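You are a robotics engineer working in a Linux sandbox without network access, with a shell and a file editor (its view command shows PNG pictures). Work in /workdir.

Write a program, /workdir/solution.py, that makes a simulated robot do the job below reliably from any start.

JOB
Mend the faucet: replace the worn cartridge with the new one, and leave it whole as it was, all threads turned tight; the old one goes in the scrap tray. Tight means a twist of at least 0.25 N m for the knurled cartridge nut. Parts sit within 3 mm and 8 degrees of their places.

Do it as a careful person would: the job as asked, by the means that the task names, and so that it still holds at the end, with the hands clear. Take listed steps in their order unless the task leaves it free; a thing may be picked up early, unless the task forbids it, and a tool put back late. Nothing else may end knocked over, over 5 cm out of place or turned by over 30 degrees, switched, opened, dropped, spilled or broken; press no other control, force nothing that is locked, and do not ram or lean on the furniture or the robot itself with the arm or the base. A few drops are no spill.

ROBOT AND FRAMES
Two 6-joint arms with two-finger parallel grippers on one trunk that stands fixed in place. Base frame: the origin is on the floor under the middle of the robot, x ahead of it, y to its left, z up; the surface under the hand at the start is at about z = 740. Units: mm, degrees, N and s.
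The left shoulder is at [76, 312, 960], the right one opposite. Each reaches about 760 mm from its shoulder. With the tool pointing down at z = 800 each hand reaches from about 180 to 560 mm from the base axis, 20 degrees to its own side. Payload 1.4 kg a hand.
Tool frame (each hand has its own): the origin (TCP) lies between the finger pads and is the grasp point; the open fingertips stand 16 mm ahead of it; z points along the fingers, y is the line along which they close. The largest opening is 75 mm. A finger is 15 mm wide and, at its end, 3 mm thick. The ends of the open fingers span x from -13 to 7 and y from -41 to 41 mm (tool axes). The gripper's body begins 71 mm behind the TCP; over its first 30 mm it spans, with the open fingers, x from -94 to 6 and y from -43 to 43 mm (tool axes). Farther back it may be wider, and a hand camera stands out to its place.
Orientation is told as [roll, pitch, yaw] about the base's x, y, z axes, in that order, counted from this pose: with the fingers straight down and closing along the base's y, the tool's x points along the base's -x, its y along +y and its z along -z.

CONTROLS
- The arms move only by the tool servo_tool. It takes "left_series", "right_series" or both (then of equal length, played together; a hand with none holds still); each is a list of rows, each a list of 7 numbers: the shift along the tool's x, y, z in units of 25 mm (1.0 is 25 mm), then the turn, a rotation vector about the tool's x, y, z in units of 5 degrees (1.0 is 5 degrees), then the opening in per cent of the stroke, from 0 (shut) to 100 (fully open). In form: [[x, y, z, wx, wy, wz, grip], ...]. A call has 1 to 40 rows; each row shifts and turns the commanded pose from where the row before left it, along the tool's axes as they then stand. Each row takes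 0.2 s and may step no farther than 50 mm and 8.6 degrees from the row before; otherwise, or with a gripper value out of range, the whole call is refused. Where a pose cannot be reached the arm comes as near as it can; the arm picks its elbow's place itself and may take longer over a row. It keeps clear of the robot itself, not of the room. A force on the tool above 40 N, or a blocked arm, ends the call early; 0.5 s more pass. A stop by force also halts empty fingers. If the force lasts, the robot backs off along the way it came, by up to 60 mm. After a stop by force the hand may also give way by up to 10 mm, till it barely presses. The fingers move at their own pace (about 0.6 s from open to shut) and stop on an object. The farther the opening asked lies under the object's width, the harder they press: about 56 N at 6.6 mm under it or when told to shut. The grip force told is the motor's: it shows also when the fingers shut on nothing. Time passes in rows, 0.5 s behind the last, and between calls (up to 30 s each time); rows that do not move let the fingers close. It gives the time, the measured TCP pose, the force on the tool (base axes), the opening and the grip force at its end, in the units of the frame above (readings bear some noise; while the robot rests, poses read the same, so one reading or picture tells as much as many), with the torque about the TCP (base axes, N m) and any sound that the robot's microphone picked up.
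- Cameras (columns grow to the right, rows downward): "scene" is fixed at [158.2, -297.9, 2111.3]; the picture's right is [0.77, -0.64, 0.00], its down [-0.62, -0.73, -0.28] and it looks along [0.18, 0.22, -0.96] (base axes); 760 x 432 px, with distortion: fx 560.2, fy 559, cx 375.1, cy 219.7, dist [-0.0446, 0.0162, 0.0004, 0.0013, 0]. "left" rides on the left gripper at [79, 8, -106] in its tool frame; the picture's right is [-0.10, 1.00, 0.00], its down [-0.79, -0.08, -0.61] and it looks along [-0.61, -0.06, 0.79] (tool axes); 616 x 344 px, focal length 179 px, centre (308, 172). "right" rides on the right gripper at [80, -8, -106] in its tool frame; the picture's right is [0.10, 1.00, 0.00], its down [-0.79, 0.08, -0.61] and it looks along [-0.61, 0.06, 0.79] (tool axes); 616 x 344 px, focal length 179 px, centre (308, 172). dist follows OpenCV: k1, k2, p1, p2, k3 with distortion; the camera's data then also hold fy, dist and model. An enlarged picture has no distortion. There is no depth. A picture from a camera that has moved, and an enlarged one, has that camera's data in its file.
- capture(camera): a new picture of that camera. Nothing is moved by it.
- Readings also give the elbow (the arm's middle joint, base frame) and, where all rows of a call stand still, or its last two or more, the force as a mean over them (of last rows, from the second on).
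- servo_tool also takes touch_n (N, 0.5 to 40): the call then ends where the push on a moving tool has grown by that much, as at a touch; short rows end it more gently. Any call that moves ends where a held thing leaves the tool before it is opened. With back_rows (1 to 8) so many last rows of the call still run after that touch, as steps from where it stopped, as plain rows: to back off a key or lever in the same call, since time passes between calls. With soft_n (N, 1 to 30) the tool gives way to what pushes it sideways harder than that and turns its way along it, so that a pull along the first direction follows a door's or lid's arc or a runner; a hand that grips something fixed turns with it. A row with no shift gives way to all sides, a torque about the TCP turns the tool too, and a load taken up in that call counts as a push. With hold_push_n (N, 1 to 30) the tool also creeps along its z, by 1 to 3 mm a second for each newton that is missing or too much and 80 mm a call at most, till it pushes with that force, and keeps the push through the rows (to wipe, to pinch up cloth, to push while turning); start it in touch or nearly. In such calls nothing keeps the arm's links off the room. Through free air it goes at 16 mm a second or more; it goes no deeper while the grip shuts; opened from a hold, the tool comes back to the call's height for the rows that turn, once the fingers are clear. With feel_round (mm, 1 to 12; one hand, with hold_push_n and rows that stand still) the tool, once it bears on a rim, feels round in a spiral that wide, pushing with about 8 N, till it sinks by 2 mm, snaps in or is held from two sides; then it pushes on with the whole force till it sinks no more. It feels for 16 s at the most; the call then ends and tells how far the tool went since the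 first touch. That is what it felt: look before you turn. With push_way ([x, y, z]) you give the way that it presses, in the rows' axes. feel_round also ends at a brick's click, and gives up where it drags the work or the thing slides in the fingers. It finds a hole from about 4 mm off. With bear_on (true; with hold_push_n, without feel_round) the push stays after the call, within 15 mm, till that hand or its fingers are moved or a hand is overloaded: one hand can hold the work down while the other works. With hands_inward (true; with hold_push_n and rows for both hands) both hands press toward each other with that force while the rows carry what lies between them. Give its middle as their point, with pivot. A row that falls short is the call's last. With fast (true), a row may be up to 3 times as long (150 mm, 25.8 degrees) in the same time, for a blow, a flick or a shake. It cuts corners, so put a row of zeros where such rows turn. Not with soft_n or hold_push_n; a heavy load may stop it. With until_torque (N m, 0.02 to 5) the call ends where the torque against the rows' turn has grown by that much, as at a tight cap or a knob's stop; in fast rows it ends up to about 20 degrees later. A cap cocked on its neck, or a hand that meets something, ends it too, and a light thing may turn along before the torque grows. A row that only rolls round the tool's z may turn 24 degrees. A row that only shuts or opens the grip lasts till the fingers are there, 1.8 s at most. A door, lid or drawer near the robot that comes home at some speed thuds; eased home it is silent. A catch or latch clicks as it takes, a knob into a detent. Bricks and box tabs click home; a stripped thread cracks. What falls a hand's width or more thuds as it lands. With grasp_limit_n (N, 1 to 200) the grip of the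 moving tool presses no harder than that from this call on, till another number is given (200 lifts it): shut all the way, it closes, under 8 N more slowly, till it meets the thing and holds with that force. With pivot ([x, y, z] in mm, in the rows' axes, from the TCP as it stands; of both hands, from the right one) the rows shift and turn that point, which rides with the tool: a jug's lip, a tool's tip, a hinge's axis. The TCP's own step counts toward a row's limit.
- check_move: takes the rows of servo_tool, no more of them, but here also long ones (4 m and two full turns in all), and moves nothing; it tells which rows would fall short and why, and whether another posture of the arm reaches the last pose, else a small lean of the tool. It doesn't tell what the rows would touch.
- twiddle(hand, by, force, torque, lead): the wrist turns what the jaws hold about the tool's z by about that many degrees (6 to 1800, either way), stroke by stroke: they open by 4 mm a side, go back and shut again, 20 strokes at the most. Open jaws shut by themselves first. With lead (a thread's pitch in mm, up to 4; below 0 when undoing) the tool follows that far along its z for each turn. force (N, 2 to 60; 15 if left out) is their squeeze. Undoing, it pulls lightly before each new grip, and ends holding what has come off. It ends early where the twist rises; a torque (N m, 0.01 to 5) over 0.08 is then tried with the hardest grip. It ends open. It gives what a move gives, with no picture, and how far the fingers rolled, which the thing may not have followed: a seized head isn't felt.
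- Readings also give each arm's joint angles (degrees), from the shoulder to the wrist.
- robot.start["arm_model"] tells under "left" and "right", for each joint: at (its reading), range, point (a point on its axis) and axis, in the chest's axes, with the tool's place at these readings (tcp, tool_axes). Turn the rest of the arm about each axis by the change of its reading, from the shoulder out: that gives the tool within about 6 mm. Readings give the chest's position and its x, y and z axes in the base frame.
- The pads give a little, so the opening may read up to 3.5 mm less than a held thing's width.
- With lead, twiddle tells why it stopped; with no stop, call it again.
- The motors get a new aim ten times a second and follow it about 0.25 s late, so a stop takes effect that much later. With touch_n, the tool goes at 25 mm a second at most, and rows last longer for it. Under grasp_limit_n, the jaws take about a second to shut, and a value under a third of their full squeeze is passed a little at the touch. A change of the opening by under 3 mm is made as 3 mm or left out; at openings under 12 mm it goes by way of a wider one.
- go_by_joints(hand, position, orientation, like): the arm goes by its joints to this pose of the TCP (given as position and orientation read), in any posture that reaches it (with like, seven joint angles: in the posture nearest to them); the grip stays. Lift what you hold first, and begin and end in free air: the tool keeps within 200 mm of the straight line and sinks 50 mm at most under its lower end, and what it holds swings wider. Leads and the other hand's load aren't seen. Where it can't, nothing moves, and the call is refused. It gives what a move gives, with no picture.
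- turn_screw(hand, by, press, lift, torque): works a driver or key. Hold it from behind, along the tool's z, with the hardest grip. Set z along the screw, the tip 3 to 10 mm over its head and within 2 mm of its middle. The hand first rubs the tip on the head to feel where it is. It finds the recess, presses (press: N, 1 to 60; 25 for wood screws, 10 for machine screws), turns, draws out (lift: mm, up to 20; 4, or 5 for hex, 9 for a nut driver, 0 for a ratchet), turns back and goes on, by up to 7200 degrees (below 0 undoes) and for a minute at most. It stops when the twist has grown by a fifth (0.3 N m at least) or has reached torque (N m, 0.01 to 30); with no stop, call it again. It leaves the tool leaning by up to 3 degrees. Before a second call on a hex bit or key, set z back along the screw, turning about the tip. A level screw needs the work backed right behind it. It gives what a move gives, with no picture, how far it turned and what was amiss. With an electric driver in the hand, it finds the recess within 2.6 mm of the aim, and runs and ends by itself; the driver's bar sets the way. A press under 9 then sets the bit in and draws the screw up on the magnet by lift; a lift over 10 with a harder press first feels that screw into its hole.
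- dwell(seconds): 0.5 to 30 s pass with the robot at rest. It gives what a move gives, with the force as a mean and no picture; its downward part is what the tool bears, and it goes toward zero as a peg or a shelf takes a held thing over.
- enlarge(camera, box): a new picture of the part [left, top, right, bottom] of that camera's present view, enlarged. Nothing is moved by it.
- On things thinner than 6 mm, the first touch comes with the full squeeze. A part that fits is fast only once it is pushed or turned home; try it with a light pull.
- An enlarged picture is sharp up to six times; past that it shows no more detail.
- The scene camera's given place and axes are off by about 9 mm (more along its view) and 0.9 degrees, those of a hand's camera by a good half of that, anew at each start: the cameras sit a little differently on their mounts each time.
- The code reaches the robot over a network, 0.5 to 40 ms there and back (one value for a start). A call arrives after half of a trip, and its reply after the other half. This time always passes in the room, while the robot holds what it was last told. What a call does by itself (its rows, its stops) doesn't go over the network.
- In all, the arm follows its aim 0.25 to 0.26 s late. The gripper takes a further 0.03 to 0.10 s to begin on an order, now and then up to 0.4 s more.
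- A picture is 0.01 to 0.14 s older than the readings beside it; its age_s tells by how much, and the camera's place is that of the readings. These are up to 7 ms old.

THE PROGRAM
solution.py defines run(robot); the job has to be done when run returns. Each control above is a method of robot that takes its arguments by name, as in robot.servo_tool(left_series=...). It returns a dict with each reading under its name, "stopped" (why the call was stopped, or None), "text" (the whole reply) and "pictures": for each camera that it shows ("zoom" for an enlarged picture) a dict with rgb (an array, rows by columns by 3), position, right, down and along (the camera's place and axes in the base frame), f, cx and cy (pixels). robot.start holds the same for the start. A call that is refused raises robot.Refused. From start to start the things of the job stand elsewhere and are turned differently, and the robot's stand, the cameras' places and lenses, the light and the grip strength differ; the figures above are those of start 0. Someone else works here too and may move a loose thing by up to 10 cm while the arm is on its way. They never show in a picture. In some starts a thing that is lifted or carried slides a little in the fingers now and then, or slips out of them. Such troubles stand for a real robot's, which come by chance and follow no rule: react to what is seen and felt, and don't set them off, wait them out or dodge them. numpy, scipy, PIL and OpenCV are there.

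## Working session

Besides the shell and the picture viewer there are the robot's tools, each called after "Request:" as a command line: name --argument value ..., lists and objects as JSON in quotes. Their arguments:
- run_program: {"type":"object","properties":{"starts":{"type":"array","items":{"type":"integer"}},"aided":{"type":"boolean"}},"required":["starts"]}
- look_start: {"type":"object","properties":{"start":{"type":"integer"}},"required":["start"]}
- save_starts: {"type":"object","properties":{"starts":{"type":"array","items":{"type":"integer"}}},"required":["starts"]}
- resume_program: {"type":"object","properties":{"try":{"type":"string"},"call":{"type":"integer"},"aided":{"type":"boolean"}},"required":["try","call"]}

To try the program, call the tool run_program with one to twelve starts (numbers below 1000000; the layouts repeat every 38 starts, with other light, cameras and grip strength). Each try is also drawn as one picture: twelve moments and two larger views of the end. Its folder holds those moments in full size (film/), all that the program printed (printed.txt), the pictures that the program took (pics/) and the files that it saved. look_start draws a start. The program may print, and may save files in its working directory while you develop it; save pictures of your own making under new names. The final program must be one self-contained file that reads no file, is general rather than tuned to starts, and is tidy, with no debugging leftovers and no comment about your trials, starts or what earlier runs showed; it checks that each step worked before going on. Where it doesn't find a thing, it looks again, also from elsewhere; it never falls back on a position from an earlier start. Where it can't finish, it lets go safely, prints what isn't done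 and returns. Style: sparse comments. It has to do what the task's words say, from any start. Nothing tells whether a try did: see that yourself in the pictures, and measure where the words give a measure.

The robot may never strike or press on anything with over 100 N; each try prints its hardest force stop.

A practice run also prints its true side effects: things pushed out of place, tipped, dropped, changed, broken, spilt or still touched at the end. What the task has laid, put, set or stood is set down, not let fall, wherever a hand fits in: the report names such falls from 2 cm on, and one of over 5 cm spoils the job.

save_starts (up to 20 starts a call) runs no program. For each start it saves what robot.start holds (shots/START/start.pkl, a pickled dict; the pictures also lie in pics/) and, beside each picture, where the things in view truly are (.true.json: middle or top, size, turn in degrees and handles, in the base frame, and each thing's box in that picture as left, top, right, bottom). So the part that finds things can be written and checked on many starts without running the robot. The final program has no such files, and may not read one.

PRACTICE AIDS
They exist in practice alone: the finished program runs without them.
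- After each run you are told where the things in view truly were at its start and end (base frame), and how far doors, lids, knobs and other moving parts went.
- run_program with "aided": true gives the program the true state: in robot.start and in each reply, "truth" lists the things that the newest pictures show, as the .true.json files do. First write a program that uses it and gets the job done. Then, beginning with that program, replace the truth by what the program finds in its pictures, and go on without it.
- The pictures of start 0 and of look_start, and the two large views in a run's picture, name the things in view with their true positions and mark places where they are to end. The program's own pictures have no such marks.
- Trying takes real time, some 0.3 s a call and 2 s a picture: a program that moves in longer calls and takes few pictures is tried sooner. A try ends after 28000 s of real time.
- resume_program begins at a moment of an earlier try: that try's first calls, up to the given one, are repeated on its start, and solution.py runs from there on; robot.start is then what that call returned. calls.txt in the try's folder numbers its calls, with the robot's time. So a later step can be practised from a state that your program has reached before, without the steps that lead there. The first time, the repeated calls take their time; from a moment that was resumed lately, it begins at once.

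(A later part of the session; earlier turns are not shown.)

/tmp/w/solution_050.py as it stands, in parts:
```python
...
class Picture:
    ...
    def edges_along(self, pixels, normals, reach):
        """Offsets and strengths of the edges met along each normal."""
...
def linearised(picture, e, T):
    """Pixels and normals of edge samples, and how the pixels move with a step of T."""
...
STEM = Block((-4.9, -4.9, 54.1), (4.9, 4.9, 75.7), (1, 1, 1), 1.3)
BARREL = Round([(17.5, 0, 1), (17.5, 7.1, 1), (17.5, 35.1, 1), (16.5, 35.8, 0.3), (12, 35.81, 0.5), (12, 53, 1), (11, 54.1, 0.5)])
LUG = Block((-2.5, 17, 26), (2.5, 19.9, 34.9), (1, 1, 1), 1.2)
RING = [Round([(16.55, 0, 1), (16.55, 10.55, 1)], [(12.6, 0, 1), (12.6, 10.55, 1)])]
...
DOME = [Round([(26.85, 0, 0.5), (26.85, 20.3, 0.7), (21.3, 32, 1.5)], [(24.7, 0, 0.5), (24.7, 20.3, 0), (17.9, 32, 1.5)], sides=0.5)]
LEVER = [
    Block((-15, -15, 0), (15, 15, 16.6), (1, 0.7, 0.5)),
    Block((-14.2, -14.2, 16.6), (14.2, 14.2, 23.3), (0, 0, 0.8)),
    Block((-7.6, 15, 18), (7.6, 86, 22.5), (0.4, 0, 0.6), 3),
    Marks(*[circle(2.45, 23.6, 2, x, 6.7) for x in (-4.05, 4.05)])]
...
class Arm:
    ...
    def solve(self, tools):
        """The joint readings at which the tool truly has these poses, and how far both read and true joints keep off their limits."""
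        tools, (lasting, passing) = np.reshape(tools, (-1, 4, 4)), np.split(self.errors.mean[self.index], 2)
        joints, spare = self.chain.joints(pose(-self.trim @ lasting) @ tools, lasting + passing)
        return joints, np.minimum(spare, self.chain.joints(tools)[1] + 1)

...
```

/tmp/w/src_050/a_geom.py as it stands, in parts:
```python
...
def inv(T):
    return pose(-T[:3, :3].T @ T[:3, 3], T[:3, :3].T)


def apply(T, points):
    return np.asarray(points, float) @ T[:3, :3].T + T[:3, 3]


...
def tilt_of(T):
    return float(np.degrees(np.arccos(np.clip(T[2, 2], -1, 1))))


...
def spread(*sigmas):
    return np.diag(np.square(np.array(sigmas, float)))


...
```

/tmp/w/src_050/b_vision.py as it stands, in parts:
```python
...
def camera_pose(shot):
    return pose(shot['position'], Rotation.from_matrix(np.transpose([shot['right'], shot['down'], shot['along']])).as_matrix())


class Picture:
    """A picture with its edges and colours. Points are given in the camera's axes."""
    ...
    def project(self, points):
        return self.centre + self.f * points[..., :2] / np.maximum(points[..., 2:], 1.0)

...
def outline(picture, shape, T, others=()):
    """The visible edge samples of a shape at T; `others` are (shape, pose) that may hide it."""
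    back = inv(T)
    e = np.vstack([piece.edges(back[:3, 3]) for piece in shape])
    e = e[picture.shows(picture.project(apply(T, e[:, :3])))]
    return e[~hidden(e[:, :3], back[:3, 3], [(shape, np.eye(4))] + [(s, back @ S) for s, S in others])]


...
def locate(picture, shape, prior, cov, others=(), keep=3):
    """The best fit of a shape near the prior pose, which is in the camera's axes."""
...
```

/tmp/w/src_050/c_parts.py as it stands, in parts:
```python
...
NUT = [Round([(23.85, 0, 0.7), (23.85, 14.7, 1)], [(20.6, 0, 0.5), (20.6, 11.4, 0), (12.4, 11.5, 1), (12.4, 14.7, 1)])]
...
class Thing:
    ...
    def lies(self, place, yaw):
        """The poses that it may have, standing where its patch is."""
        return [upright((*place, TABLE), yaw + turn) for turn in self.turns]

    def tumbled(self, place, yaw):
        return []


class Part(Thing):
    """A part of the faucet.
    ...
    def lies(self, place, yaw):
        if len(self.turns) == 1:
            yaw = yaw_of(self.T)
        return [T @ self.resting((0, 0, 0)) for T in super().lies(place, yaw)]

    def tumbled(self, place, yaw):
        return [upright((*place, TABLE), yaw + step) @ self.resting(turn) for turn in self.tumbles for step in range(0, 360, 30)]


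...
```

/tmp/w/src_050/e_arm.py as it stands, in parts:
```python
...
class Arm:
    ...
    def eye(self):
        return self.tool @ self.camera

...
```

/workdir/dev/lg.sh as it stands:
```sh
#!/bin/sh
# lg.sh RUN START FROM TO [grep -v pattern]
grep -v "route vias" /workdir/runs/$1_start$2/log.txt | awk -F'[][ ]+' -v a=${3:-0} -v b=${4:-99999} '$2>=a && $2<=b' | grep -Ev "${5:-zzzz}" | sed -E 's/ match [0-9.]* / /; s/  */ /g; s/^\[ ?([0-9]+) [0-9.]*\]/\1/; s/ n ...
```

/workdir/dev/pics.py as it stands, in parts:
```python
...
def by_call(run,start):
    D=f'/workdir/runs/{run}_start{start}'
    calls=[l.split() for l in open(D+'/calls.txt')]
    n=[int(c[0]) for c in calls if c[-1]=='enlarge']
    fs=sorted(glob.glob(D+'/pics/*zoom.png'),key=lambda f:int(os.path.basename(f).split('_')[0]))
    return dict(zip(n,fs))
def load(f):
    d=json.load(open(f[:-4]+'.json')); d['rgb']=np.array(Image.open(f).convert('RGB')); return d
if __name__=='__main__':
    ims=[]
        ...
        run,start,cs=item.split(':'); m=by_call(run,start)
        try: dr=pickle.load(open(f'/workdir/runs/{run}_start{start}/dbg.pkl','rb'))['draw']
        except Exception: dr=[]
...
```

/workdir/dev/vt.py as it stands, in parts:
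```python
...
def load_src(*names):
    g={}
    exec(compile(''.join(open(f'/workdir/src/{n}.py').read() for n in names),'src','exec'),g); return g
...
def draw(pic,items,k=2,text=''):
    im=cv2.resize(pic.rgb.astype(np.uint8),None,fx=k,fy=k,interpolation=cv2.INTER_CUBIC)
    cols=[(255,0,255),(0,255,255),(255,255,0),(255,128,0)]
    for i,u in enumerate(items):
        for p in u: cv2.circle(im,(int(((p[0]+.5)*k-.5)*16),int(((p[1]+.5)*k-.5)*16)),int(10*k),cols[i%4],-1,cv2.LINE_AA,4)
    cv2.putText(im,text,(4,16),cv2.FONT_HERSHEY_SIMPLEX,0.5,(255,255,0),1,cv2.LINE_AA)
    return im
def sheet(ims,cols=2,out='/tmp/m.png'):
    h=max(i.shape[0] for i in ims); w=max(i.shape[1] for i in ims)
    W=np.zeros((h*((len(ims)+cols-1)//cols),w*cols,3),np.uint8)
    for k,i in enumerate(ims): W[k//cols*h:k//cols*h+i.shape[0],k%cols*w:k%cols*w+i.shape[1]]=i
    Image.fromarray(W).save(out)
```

View /tmp/m.png

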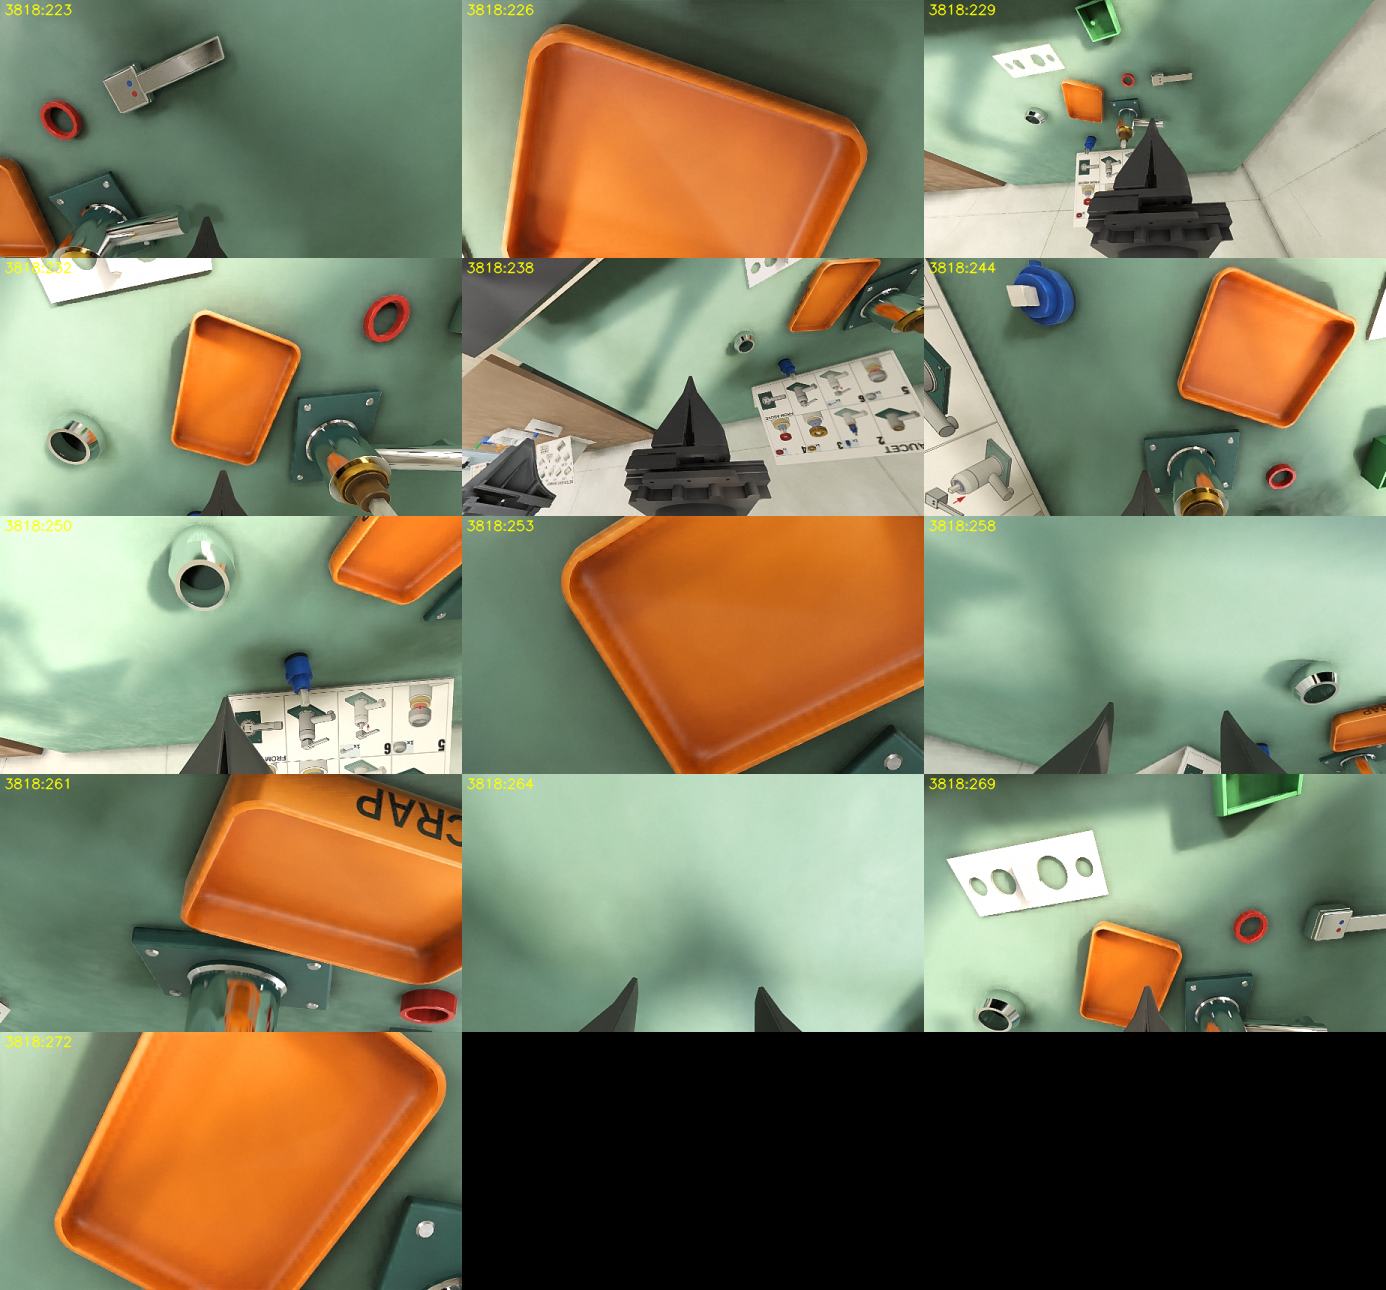

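```bash
cd /workdir && cat > solution.py <<'E'
def run(robot):
    def show(d):
        print(d.get('time_s'), d.get('left_position'), d.get('left_grip_width'), [l for l in d['text'].splitlines() if l.startswith('heard')],
              [(t['name'], t.get('centre'), t.get('tilt')) for t in d.get('truth', []) if 'nut' in t['name']])
    show(robot.start)
    for i in range(6):
        show(robot.capture(camera='scene'))
        show(robot.dwell(seconds=0.5))
    show(robot.capture(camera='left'))
E
ls runs/050_start3818/film
```

```text
00_0s.png
01_27s.png
02_52s.png
03_76s.png
04_100s.png
05_128s.png
06_152s.png
07_187s.png
08_240s.png
09_302s.png
10_373s.png
11_466s.png
```

Request:
resume_program --try "050_start3818" --call 219 --aided true

```text
start 3818: the program ran to its end; ended at 359 s after 13 calls; force stops 0; side effects: none; picture: runs/051_start3818/film.png
truly, at the start (base frame, mm): new cartridge middle [590.0, 150.0, 778.0], turned -5.0 degrees; faucet lever middle [475.0, 366.0, 872.0], turned -180.0 degrees; faucet dome middle [475.0, 330.0, 842.0], turned -180.0 degrees; scrap tray top [413.0, 216.0, 744.0], turned -22.0 degrees; bleach cup middle [230.0, 340.0, 756.0], turned -82.0 degrees; cup cover middle [290.0, 140.0, 749.0], turned -86.0 degrees; scrap tray middle [413.0, 216.0, 751.0], turned -22.0 degrees
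truly, at the end (base frame, mm): new cartridge middle [590.0, 150.0, 778.0], turned -5.0 degrees; heat limit ring middle [359.0, 359.0, 745.0], turned 150.0 degrees; faucet lever middle [360.0, 472.0, 752.0], turned -180.0 degrees; faucet dome middle [441.0, 40.0, 756.0], turned 150.0 degrees; worn cartridge middle [474.0, 331.0, 840.0], turned -179.0 degrees; scrap tray top [413.0, 216.0, 744.0], turned -22.0 degrees; bleach cup middle [230.0, 340.0, 756.0], turned -82.0 degrees; scrap tray middle [413.0, 216.0, 751.0], turned -22.0 degrees; cup cover middle [290.0, 140.0, 749.0], turned -86.0 degrees; leaflet middle [779.0, 248.0, 873.0], turned -91.0 degrees
353.0 [431.4, 484.9, 885.8] 0.0 ['heard: thud'] []
None None None [] []
354.1 [431.5, 484.9, 885.9] 0.0 ['heard: thud'] []
None None None [] []
355.1 [431.5, 484.9, 885.9] 0.0 [] []
None None None [] []
356.1 [431.5, 484.9, 885.9] 0.0 [] []
None None None [] []
357.1 [431.5, 484.9, 885.9] 0.0 [] []
None None None [] []
358.2 [431.5, 484.9, 885.9] 0.0 [] []
None None None [] []
359.2 [431.5, 484.9, 885.9] 0.0 [] []
None None None [] []
```

```bash
cd /workdir && cp /tmp/w/solution_050.py solution.py && md5sum solution.py && ls runs | tail -3
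```

```text
dec6a25ed4ae0d406bbdf6fcc6bd1249  solution.py
050_start3827
050_start3831
051_start3818
```

```bash
cd /workdir && ls runs/051_start3818/pics | grep png | tail -12; python3 - <<'E'
from PIL import Image, ImageDraw
import glob,os
fs=sorted(glob.glob('runs/051_start3818/pics/*scene.png'))
fs=fs[-6:][:3]+sorted(glob.glob('runs/051_start3818/pics/*left.png'))[-1:]
ims=[Image.open(f).convert('RGB') for f in fs]
M=Image.new('RGB',(1520,864))
for i,(f,im) in enumerate(zip(fs,ims)):
    ImageDraw.Draw(im).text((4,4),os.path.basename(f),fill='yellow'); M.paste(im,(i%2*760,i//2*432))
M.save('/tmp/m.png')
E
```

```text
259_scene.png
261_scene.png
263_scene.png
265_scene.png
267_scene.png
269_scene.png
271_left.png
```

View /tmp/m.png

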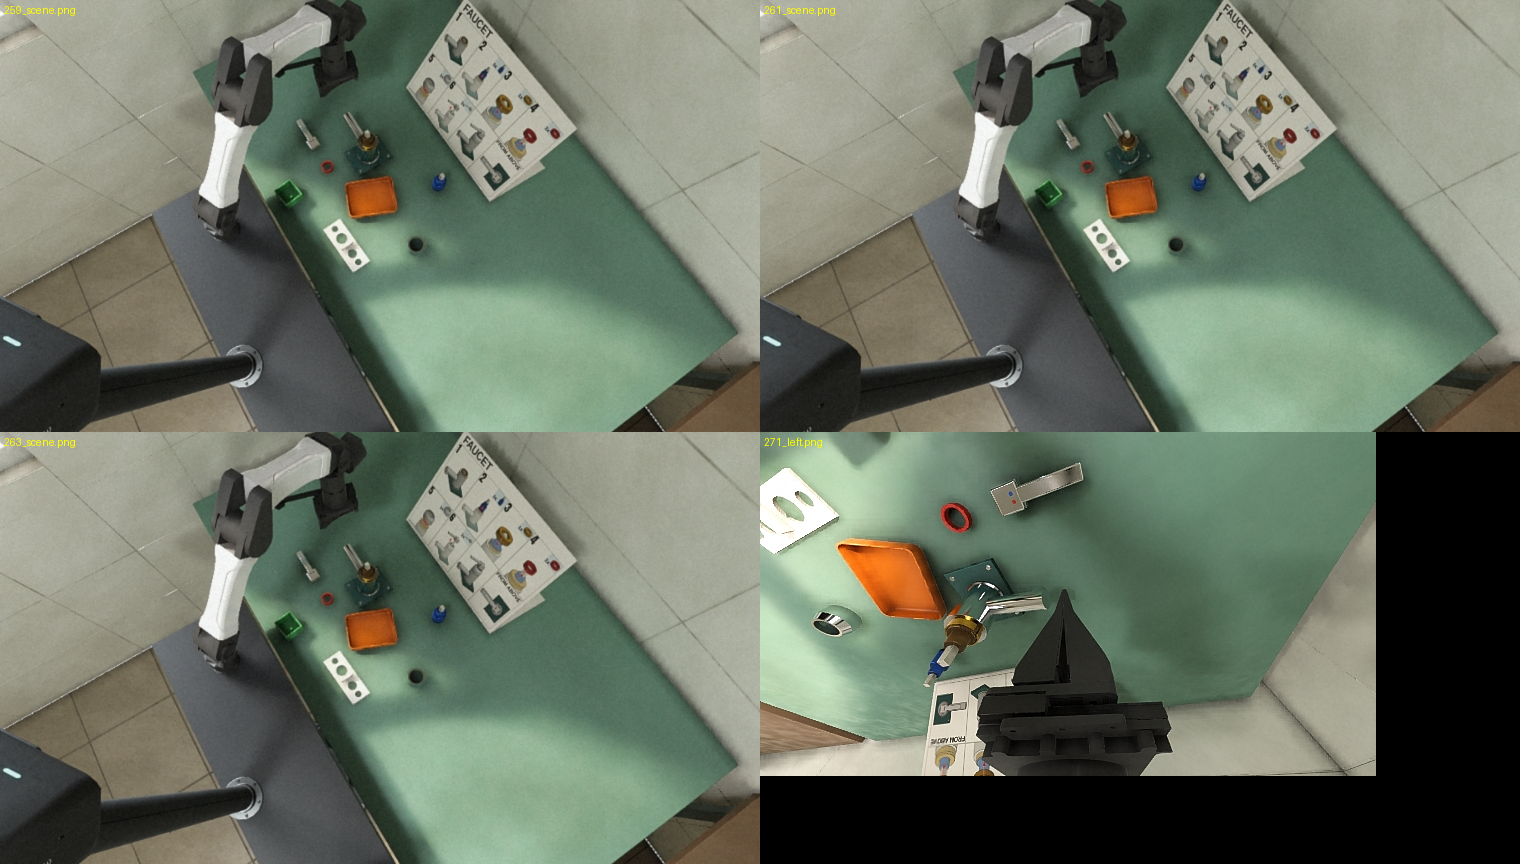

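```bash
cd /workdir && for s in 3809 3822 3824; do echo $s; awk '$NF=="enlarge"{printf "%s@%d ",$1,$2}' runs/050_start$s/calls.txt | cut -c1-520; echo; done; sh dev/lg.sh 047 20 205 260 2>/dev/null | grep -v "^$" | cut -c1-200 | head -30; cat dev/vt.py | head -50; cat runs/050_start3818/pics/$(ls runs/050_start3818/pics | grep zoom.json | tail -1)
```

```text
3809
6@7 7@7 11@9 12@10 15@11 18@15 19@15 22@24 23@24 26@29 27@29 30@35 31@35 35@44 38@47 46@59 53@69 57@75 60@79 70@94 76@101 77@101 81@110 84@113 95@128 102@138 106@145 112@154 139@203 164@251 189@298 216@349 223@359 227@374 230@377 238@387 241@390 248@400 253@411 257@418 260@422 268@433 269@433 272@435 280@447 285@455 286@455 287@456 290@460 293@463 297@470 300@473 311@490 314@493 323@506 327@511 330@515 336@520 339@523 342@525 346@529 349@532 357@545 360@549 369@561 373@567 379@575 419@643 459@710 503@783 541@845 55

3822
6@6 7@6 11@9 12@9 15@11 18@14 19@14 22@24 23@24 26@29 27@29 30@34 31@34 35@43 38@46 46@57 53@67 57@73 60@77 68@90 75@100 79@108 82@111 94@126 101@137 105@143 111@152 139@205 164@254 190@305 219@357 223@368 226@371 235@384 242@395 246@401 249@404 258@417 259@417 262@419 269@430 272@433 273@433 274@434 278@441 281@445 292@464 295@467 304@479 308@485 311@489 320@503 323@508 335@522 339@529 345@537 387@609 427@678 468@748 509@813 525@835 528@838 537@852 540@856 550@871 554@876 557@880 566@894 569@899 582@917 583@918 58

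3824
6@7 7@7 11@10 12@10 15@12 18@15 19@15 22@25 23@25 26@30 27@30 30@36 31@36 35@45 38@48 51@65 52@65 56@77 59@81 67@93 74@103 78@109 81@112 92@126 100@138 104@145 110@154 135@203 162@256 189@307 218@363 225@374 229@385 232@389 242@403 249@414 254@424 258@429 261@433 269@444 270@445 273@447 281@460 286@468 287@469 288@469 291@473 294@478 298@487 301@491 309@505 312@508 320@519 324@525 327@529 336@544 339@548 347@558 351@564 357@572 397@642 437@713 477@783 515@846 530@865 533@869 542@882 545@886 554@898 558@903 561@907 

211 screw (np.float64(126), 180, 16) twist 0.05 rose 1.1 w 47.3 .05 
219 screw (np.float64(126), 180, 16) twist 0.03 rose 14.3 w 46.8 .03 
224 travel l (396.2,157.8,839 y30 t10) err [-0.94 0.01 0.31]
225 sight_held nut True n2 score 0.66 -> (398.8,159.9,819.3 y30.2 t1.8) 
231 lower (400,160,740 y30 t0)
232 sight l nut True 0.71 -> (398.1,160.5,740 y30 t0) 
232 ===== put the worn cartridge in the scrap tray
232 plan worn cartridge left (519.6,179.1,858.9 y0.1 t20) stops True
235 travel l (519.6,179.1,901.9 y0.1 t20) err [ 1.55 -0.71 2.94]
236 sight l faucet True 0.66 -> (525.5,179.6,740 y0.2 t0) 
236 sight l worn cartridge True 0.68 -> (525.3,179.7,802.3 y0.2 t0.3) 
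239 sight l faucet True 0.66 -> (525.4,179.4,740 y0.2 t0) 
239 sight l worn cartridge True 0.66 -> (525.2,179.8,802.2 y-1 t0.5) 
244 close_on worn cartridge True w 22.7 tool (519.7,180.5,859.3 y-1.4 t20.3)
246 pick worn cartridge True
248 travel l (435.2,-37.2,876.9 y-30 t20) err [-0.06 -0.2 -1.94]
249 sight_held worn cartridge True n2 score 0.69 -> (440.3,-41.2,818.3 y-29.1 t0.9) 
255 lower (440,-40,740 y-30 t0)
256 sight l worn cartridge True 0.69 -> (440,-39.7,740 y-28 t0) 
256 plan worn cartridge right (442.2,-41.7,795.5 y137 t0) stops False
260 travel r (440,-39.7,900 y120 t0) err [ 2.54 -2.12 1. ]
import sys,json,glob,os,pickle,time
import numpy as np, cv2
from PIL import Image
np.set_printoptions(precision=2,suppress=True,linewidth=200)
def load_src(*names):
    g={}
    exec(compile(''.join(open(f'/workdir/src/{n}.py').read() for n in names),'src','exec'),g); return g
def shot(run,n):
    f=glob.glob(f'/workdir/runs/{run}*/pics/{n:03d}_*.png')[0]
    d=json.load(open(f[:-4]+'.json')); d['rgb']=np.array(Image.open(f).convert('RGB')); return d
def campose(d):
    T=np.eye(4); T[:3,:3]=np.array([d['right'],d['down'],d['along']]).T
    u,_,v=np.linalg.svd(T[:3,:3]); T[:3,:3]=u@v; T[:3,3]=d['position']; return T
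def draw(pic,items,k=2,text=''):
    im=cv2.resize(pic.rgb.astype(np.uint8),None,fx=k,fy=k,interpolation=cv2.INTER_CUBIC)
    cols=[(255,0,255),(0,255,255),(255,255,0),(255,128,0)]
    for i,u in enumerate(items):
        for p in u: cv2.circle(im,(int(((p[0]+.5)*k-.5)*16),int(((p[1]+.5)*k-.5)*16)),int(10*k),cols[i%4],-1,cv2.LINE_AA,4)
    cv2.putText(im,text,(4,16),cv2.FONT_HERSHEY_SIMPLEX,0.5,(255,255,0),1,cv2.LINE_AA)
    return im
def sheet(ims,cols=2,out='/tmp/m.png'):
    h=max(i.shape[0] for i in ims); w=max(i.shape[1] for i in ims)
    W=np.zeros((h*((len(ims)+cols-1)//cols),w*cols,3),np.uint8)
    for k,i in enumerate(ims): W[k//cols*h:k//cols*h+i.shape[0],k%cols*w:k%cols*w+i.shape[1]]=i
    Image.fromarray(W).save(out)
{"position": [336.5, 196.1, 1002.8], "right": [-0.1683, 0.9857, 0.0052], "down": [0.7678, 0.1279, 0.6277], "along": [0.6181, 0.1096, -0.7784], "f": 866.4, "cx": 312.6, "cy": 483.3, "age_s": 0.028}
```

```bash
cd /workdir && python3 dev/pics.py 050:3809:60,70,76,77+050:3822:219,223,226,235+050:3824:38,51,52,56 4 0.6; for s in 3809:60,78 3822:213,228 3824:38,53; do sed -n "${s#*:}p" runs/050_start${s%:*}/calls.txt | awk '{printf "%s:%s:%s  ",$1,$2,substr($4,1,5)}'; echo; done; grep -h -B3 -A12 "slipped" runs/047_start20/log.txt | cut -c1-170 | head -30
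```

```text
60:79.0:enlar  61:81.0:servo  62:82.3:servo  63:83.9:servo  64:85.5:servo  65:86.2:servo  66:89.3:servo  67:90.0:servo  68:90.9:go_by  69:94.5:servo  70:94.5:enlar  71:95.5:servo  72:98.1:servo  73:99.0:servo  74:99.7:go_by  75:101.4:servo  76:101.4:enlar  77:101.5:enlar  78:107.8:servo  
213:347.9:servo  214:351.0:servo  215:353.8:servo  216:354.8:servo  217:355.5:go_by  218:357.1:servo  219:357.1:enlar  220:364.3:servo  221:365.0:go_by  222:368.4:servo  223:368.4:enlar  224:369.6:servo  225:371.6:servo  226:371.6:enlar  227:373.4:servo  228:374.3:servo  
38:48.8:enlar  39:50.9:servo  40:52.5:servo  41:53.6:servo  42:54.8:servo  43:55.5:servo  44:57.5:servo  45:58.2:servo  46:59.1:go_by  47:62.2:servo  48:63.2:servo  49:63.9:go_by  50:65.7:servo  51:65.8:enlar  52:65.9:enlar  53:74.6:servo  
[ 356  557.1]    sight l nut True n1 score 0.70 match 0.70 cnt 103 d[-0.37 -0.84 -0.82 -0.11  0.18 -0.01] -> (398.8,158.9,740.0 y30.0 t0.0) 
[ 363  566.2]   close_on nut True w 47.3 tool (397.7,162.9,758.2 y-89.8 t0.2)
[ 364  568.1]   STOP stopped in row 8 (left hand): the held thing left the tool; the commanded pose is now the measured one
[ 365  569.0]  pick TROUBLE the nut slipped out of the fingers
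[ 365  569.0] fit TROUBLE the nut slipped out of the fingers
[ 365  569.0] ===== fit the nut
[ 367  571.5]   travel l (399.4,158.6,900.0 y-105.0 t0.0) err [0.63 1.55 0.35]
[ 369  571.5]   sight l nut True n25 score 0.71 match 0.71 cnt 103 d[-0.46  0.36  0.89 -0.32  0.54 -0.  ] -> (393.0,158.9,740.0 y30.3 t0.0) 
[ 369  571.5]  find nut flat True base False
[ 369  571.5]  plan nut left (393.0,161.9,758.0 y-89.7 t0.0) stops False
[ 372  577.8]    travel l (393.0,161.9,838.0 y-89.7 t0.0) err [0.57 0.91 1.3 ]
[ 373  577.8]    sight l nut True n1 score 0.70 match 0.70 cnt 101 d[ 1.88  0.38 -0.07 -0.01  0.06  0.05] -> (394.3,159.9,740.0 y30.3 t0.0) 
[ 376  581.2]    sight l nut True n1 score 0.70 match 0.70 cnt 103 d[-0.22 -0.69 -0.7  -0.1   0.14 -0.01] -> (394.7,159.6,740.0 y30.3 t0.0) 
[ 380  586.8]   close_on nut True w 47.3 tool (393.4,162.7,757.2 y-89.4 t0.2)
[ 382  591.2]  pick nut True
[ 384  595.1]  travel l (526.9,181.7,905.0 y-119.9 t0.0) err [-0.46 -1.87 -0.41]
[ 385  595.1]  sight_held nut True n2 score 0.75 match 0.75 cnt 89 d[-0.85 -1.38 -0.31 -1.84  1.16 -0.  ] -> (524.4,176.3,886.7 y0.2 t1.6) 
```

View /tmp/m.png

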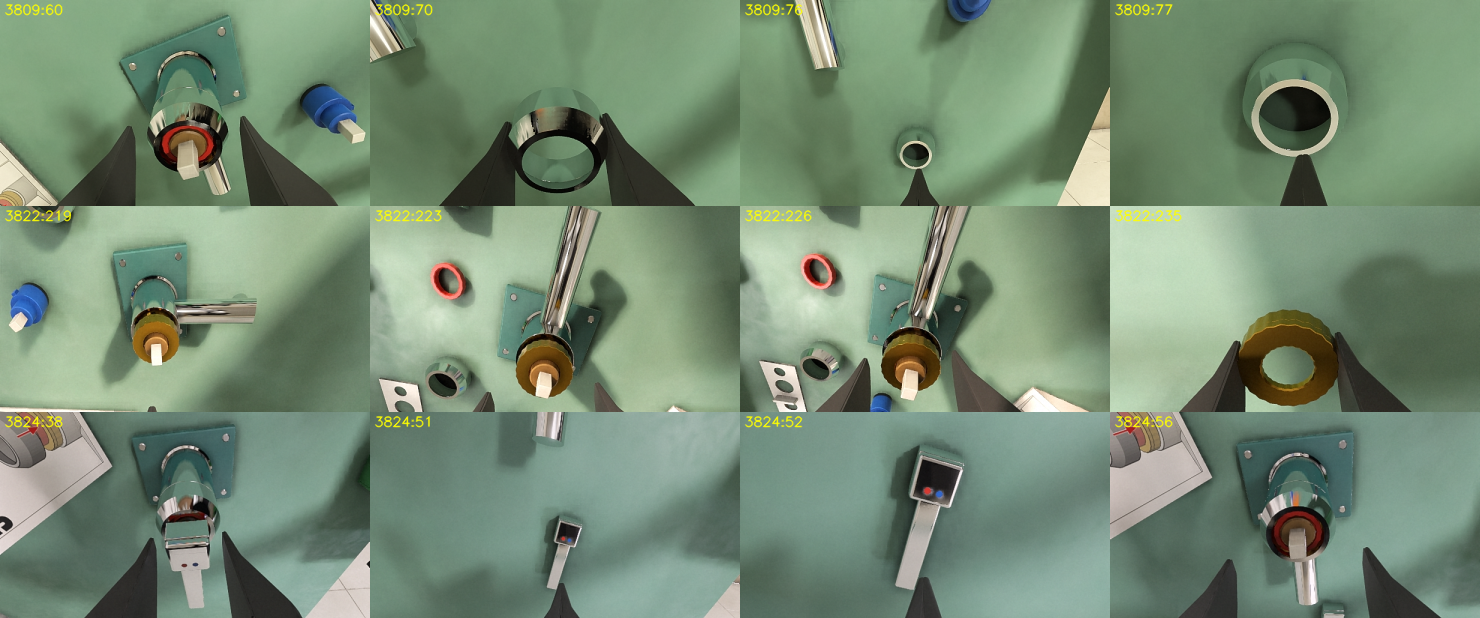

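```bash
cd /workdir && cat > /tmp/w/false.py <<'E'
import sys; sys.path.insert(0,'/workdir/dev')
from vt import *
from pics import by_call, load
g=load_src('a_geom','b_vision','c_parts'); globals().update({k:v for k,v in g.items() if not k.startswith('__')})
side, over = (90, 0, 0), (180, 0, 0)
nut = Part('nut', NUT, 'yellow', 1800, 10, width=47, tips=2, seat=94, mouth=104.5, capture=1.2, tumbles=[side, over]); nut.at=np.eye(4)
m=by_call('050',3818); ims=[]
for c in 226,253,261,272:
    d=load(m[c]); pic=Picture(d); eye=camera_pose(d)
    ray=eye[:3,:3]@np.r_[(pic.size/2-pic.centre)/pic.f,1]; mid=(eye[:3,3]+ray*(760-eye[2,3])/ray[2])[:2]
    own=spread(9,9,3,6,6,10); fits=[]
    for dx in (0,0),(6,0),(-6,0),(0,6),(0,-6):
      for T in nut.lies(mid+dx,0)+nut.tumbled(mid+dx,0):
        ax=np.kron(np.eye(2),T[:3,:3]); fits.append(locate(pic,NUT,inv(eye)@T,ax.T@own@ax))
    f=max(fits,key=lambda f:f.score); e=outline(pic,NUT,f.T); W=eye@f.T
    print(c,mid,round(f.score,2),round(f.count),W[:3,3],round(tilt_of(W)))
    ims.append(draw(pic,[pic.project(apply(f.T,e[:,:3]))],1,f'{c} {f.score:.2f}'))
sheet(ims,2)
E
python3 /tmp/w/false.py
```

```text
226 [421.78 239.86] 0.53 76 [428.16 241.97 763.96] 103
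253 [450.2  201.43] 0.54 78 [493.33 192.68 764.29] 107
261 [460.7  200.09] 0.4 59 [453.26 181.25 758.36] 100
272 [419.59 210.4 ] 0.56 83 [429.38 170.99 765.13] 89
```

View /tmp/m.png

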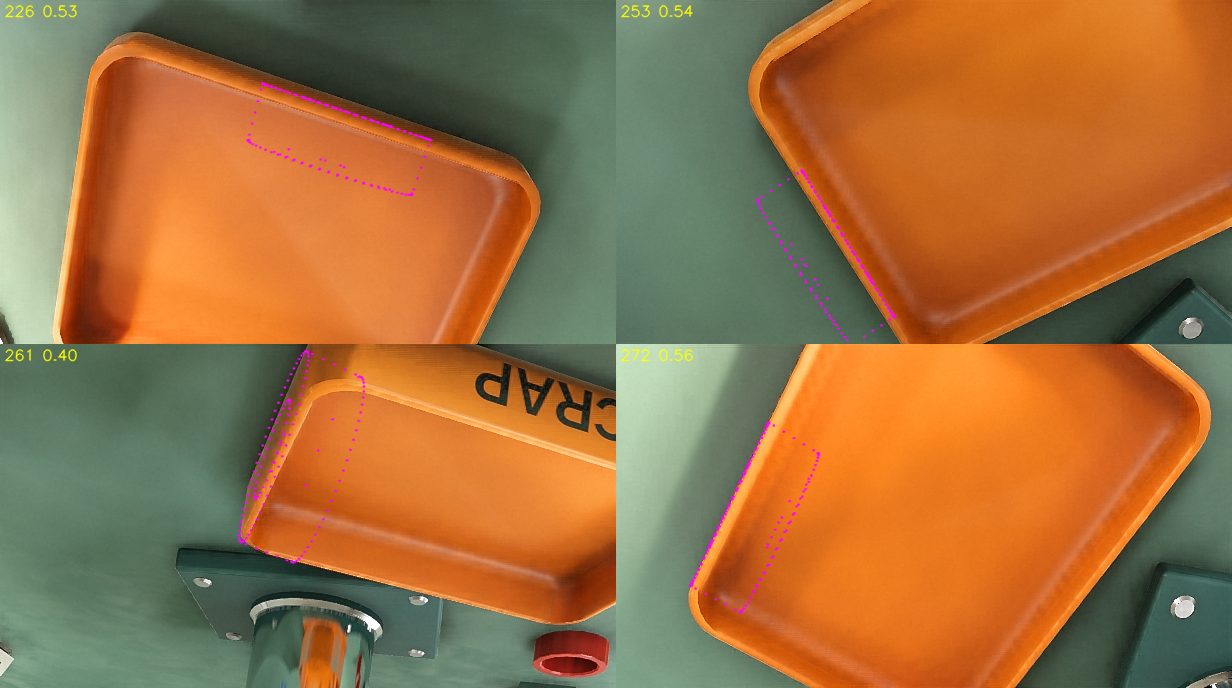

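```bash
cd /workdir && cp /tmp/w/solution_050.py solution.py && cat > /tmp/w/even.py <<'E'
import sys; sys.path.insert(0,'/workdir/dev')
from vt import *
from pics import by_call, load
from multiprocessing import Pool
g=load_src('a_geom','b_vision','c_parts'); globals().update({k:v for k,v in g.items() if not k.startswith('__')})
SH={'nut':NUT,'ring':RING,'dome':DOME,'lever':LEVER,'worn cartridge':[BARREL,STEM,LUG],'new cartridge':[BARREL,STEM,LUG]}
def even(pic,shape,T):
    e=outline(pic,shape,T)
    if len(e)<12: return 0
    px,n,J=linearised(pic,e,T); off,st=pic.edges_along(px,n,4)
    tot=(st*np.exp(-0.5*off**2)).sum(1); met=tot/(tot+0.15)
    return np.linalg.eigvals(np.linalg.solve(n.T@(n*e[:,6:]),n.T@(n*e[:,6:]*met[:,None]))).real.min()
def one(D):
    run,start=os.path.basename(D).split('_start'); out=[]
    try: dr=pickle.load(open(D+'/dbg.pkl','rb'))['draw']; m=by_call(run,start)
    except Exception: return out
    for c,tag,score,u,T,prior,cov in dr:
        if tag in SH and score>0.4 and c in m:
            d=load(m[c]); W=camera_pose(d)@T
            if W[2,3]<785: out.append((run,start,c,tag,score,even(Picture(d),SH[tag],T),tilt_of(W)))
    return out
if __name__=='__main__':
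    with Pool(4) as p: R=sum(p.map(one,sorted(glob.glob('/workdir/runs/04[3-7]_*'))),[])
    pickle.dump(R,open('/tmp/w/even.pkl','wb'))
    for tag in SH:
        for name,sel in ('upright',lambda t:t<45),('tumbled',lambda t:t>=45):
            v=np.array([r[4:6] for r in R if r[3]==tag and sel(r[6])])
            if len(v): print(tag,name,len(v),'score',np.percentile(v[:,0],[0,5,50]),'even',np.percentile(v[:,1],[0,5,50]))
    for r in R:
        if r[5]<0.42: print(r[:4],np.round(r[4:],2))
E
timeout 550 python3 /tmp/w/even.py
cat > /tmp/w/false2.py <<'E'
import sys; sys.path.insert(0,'/tmp/w')
from even import *
side, over = (90, 0, 0), (180, 0, 0)
nut = Part('nut', NUT, 'yellow', 1800, 10, width=47, tips=2, seat=94, mouth=104.5, capture=1.2, tumbles=[side, over]); nut.at=np.eye(4)
m=by_call('050',3818)
def job(c):
    d=load(m[c]); pic=Picture(d); eye=camera_pose(d)
    ray=eye[:3,:3]@np.r_[(pic.size/2-pic.centre)/pic.f,1]; mid=(eye[:3,3]+ray*(760-eye[2,3])/ray[2])[:2]
    own=spread(9,9,3,6,6,10); fits=[]
    for dx in (0,0),(20,20),(-20,20),(20,-20),(-20,-20):
      for T in nut.lies(mid+dx,0)+nut.tumbled(mid+dx,0):
        ax=np.kron(np.eye(2),T[:3,:3]); fits.append(locate(pic,NUT,inv(eye)@T,ax.T@own@ax))
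    return c,sorted([(round(f.score,2),round(float(even(pic,NUT,f.T)),2)) for f in fits if f.score>0.41],reverse=True)
with Pool(4) as p:
    for c,v in p.map(job,(226,253,261,272)): print(c,[(float(a),b) for a,b in v])
E
python3 /tmp/w/false2.py
```

```text
nut upright 86 score [0.64 0.67 0.72] even [0.59 0.64 0.7 ]
ring upright 88 score [0.65 0.68 0.77] even [0.62 0.67 0.76]
dome upright 91 score [0.66 0.68 0.74] even [0.65 0.66 0.72]
lever upright 90 score [0.65 0.65 0.72] even [0.55 0.59 0.69]
lever tumbled 6 score [0.4  0.41 0.48] even [0.02 0.03 0.08]
worn cartridge upright 110 score [0.55 0.62 0.68] even [0.56 0.61 0.67]
new cartridge upright 267 score [0.57 0.62 0.68] even [0.41 0.59 0.67]
('043', '51', 681, 'lever') [ 0.73  0.16 85.83]
('043', '51', 689, 'lever') [  0.48   0.04 104.41]
('043', '51', 692, 'lever') [ 0.47  0.11 99.24]
('043', '51', 696, 'lever') [ 0.54  0.31 93.63]
('046', '77', 341, 'new cartridge') [0.68 0.41 3.89]
('046', '81', 65, 'lever') [ 0.4   0.02 88.32]
('046', '81', 68, 'lever') [ 0.44  0.03 86.44]
226 [(0.58, 0.06), (0.58, 0.01), (0.57, 0.13), (0.54, 0.04), (0.49, 0.13), (0.48, 0.19), (0.47, 0.03), (0.46, 0.22), (0.43, 0.18), (0.42, 0.12)]
253 []
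261 [(0.42, 0.27)]
272 [(0.58, 0.19), (0.55, 0.17), (0.53, 0.08), (0.51, 0.23), (0.47, 0.06), (0.46, 0.1)]
```

```bash
cd /workdir && sed -i "s#runs/04\[3-7\]_\*#runs/0[34][0-9]_*#; s#if W\[2,3\]<785:#if W[2,3]<785 and tilt_of(W)>45:#; s#if r\[5\]<0.42: print#if True: print#" /tmp/w/even.py && timeout 500 python3 /tmp/w/even.py | head -60; python3 dev/pics.py 043:51:681,689,696+046:81:65 2 1
```

```text
lever tumbled 8 score [0.4  0.41 0.48] even [0.02 0.03 0.08]
('037', '8', 27, 'lever') [  0.43   0.03 172.85]
('037', '8', 39, 'lever') [  0.57   0.35 107.98]
('043', '51', 681, 'lever') [ 0.73  0.16 85.83]
('043', '51', 689, 'lever') [  0.48   0.04 104.41]
('043', '51', 692, 'lever') [ 0.47  0.11 99.24]
('043', '51', 696, 'lever') [ 0.54  0.31 93.63]
('046', '81', 65, 'lever') [ 0.4   0.02 88.32]
('046', '81', 68, 'lever') [ 0.44  0.03 86.44]
```

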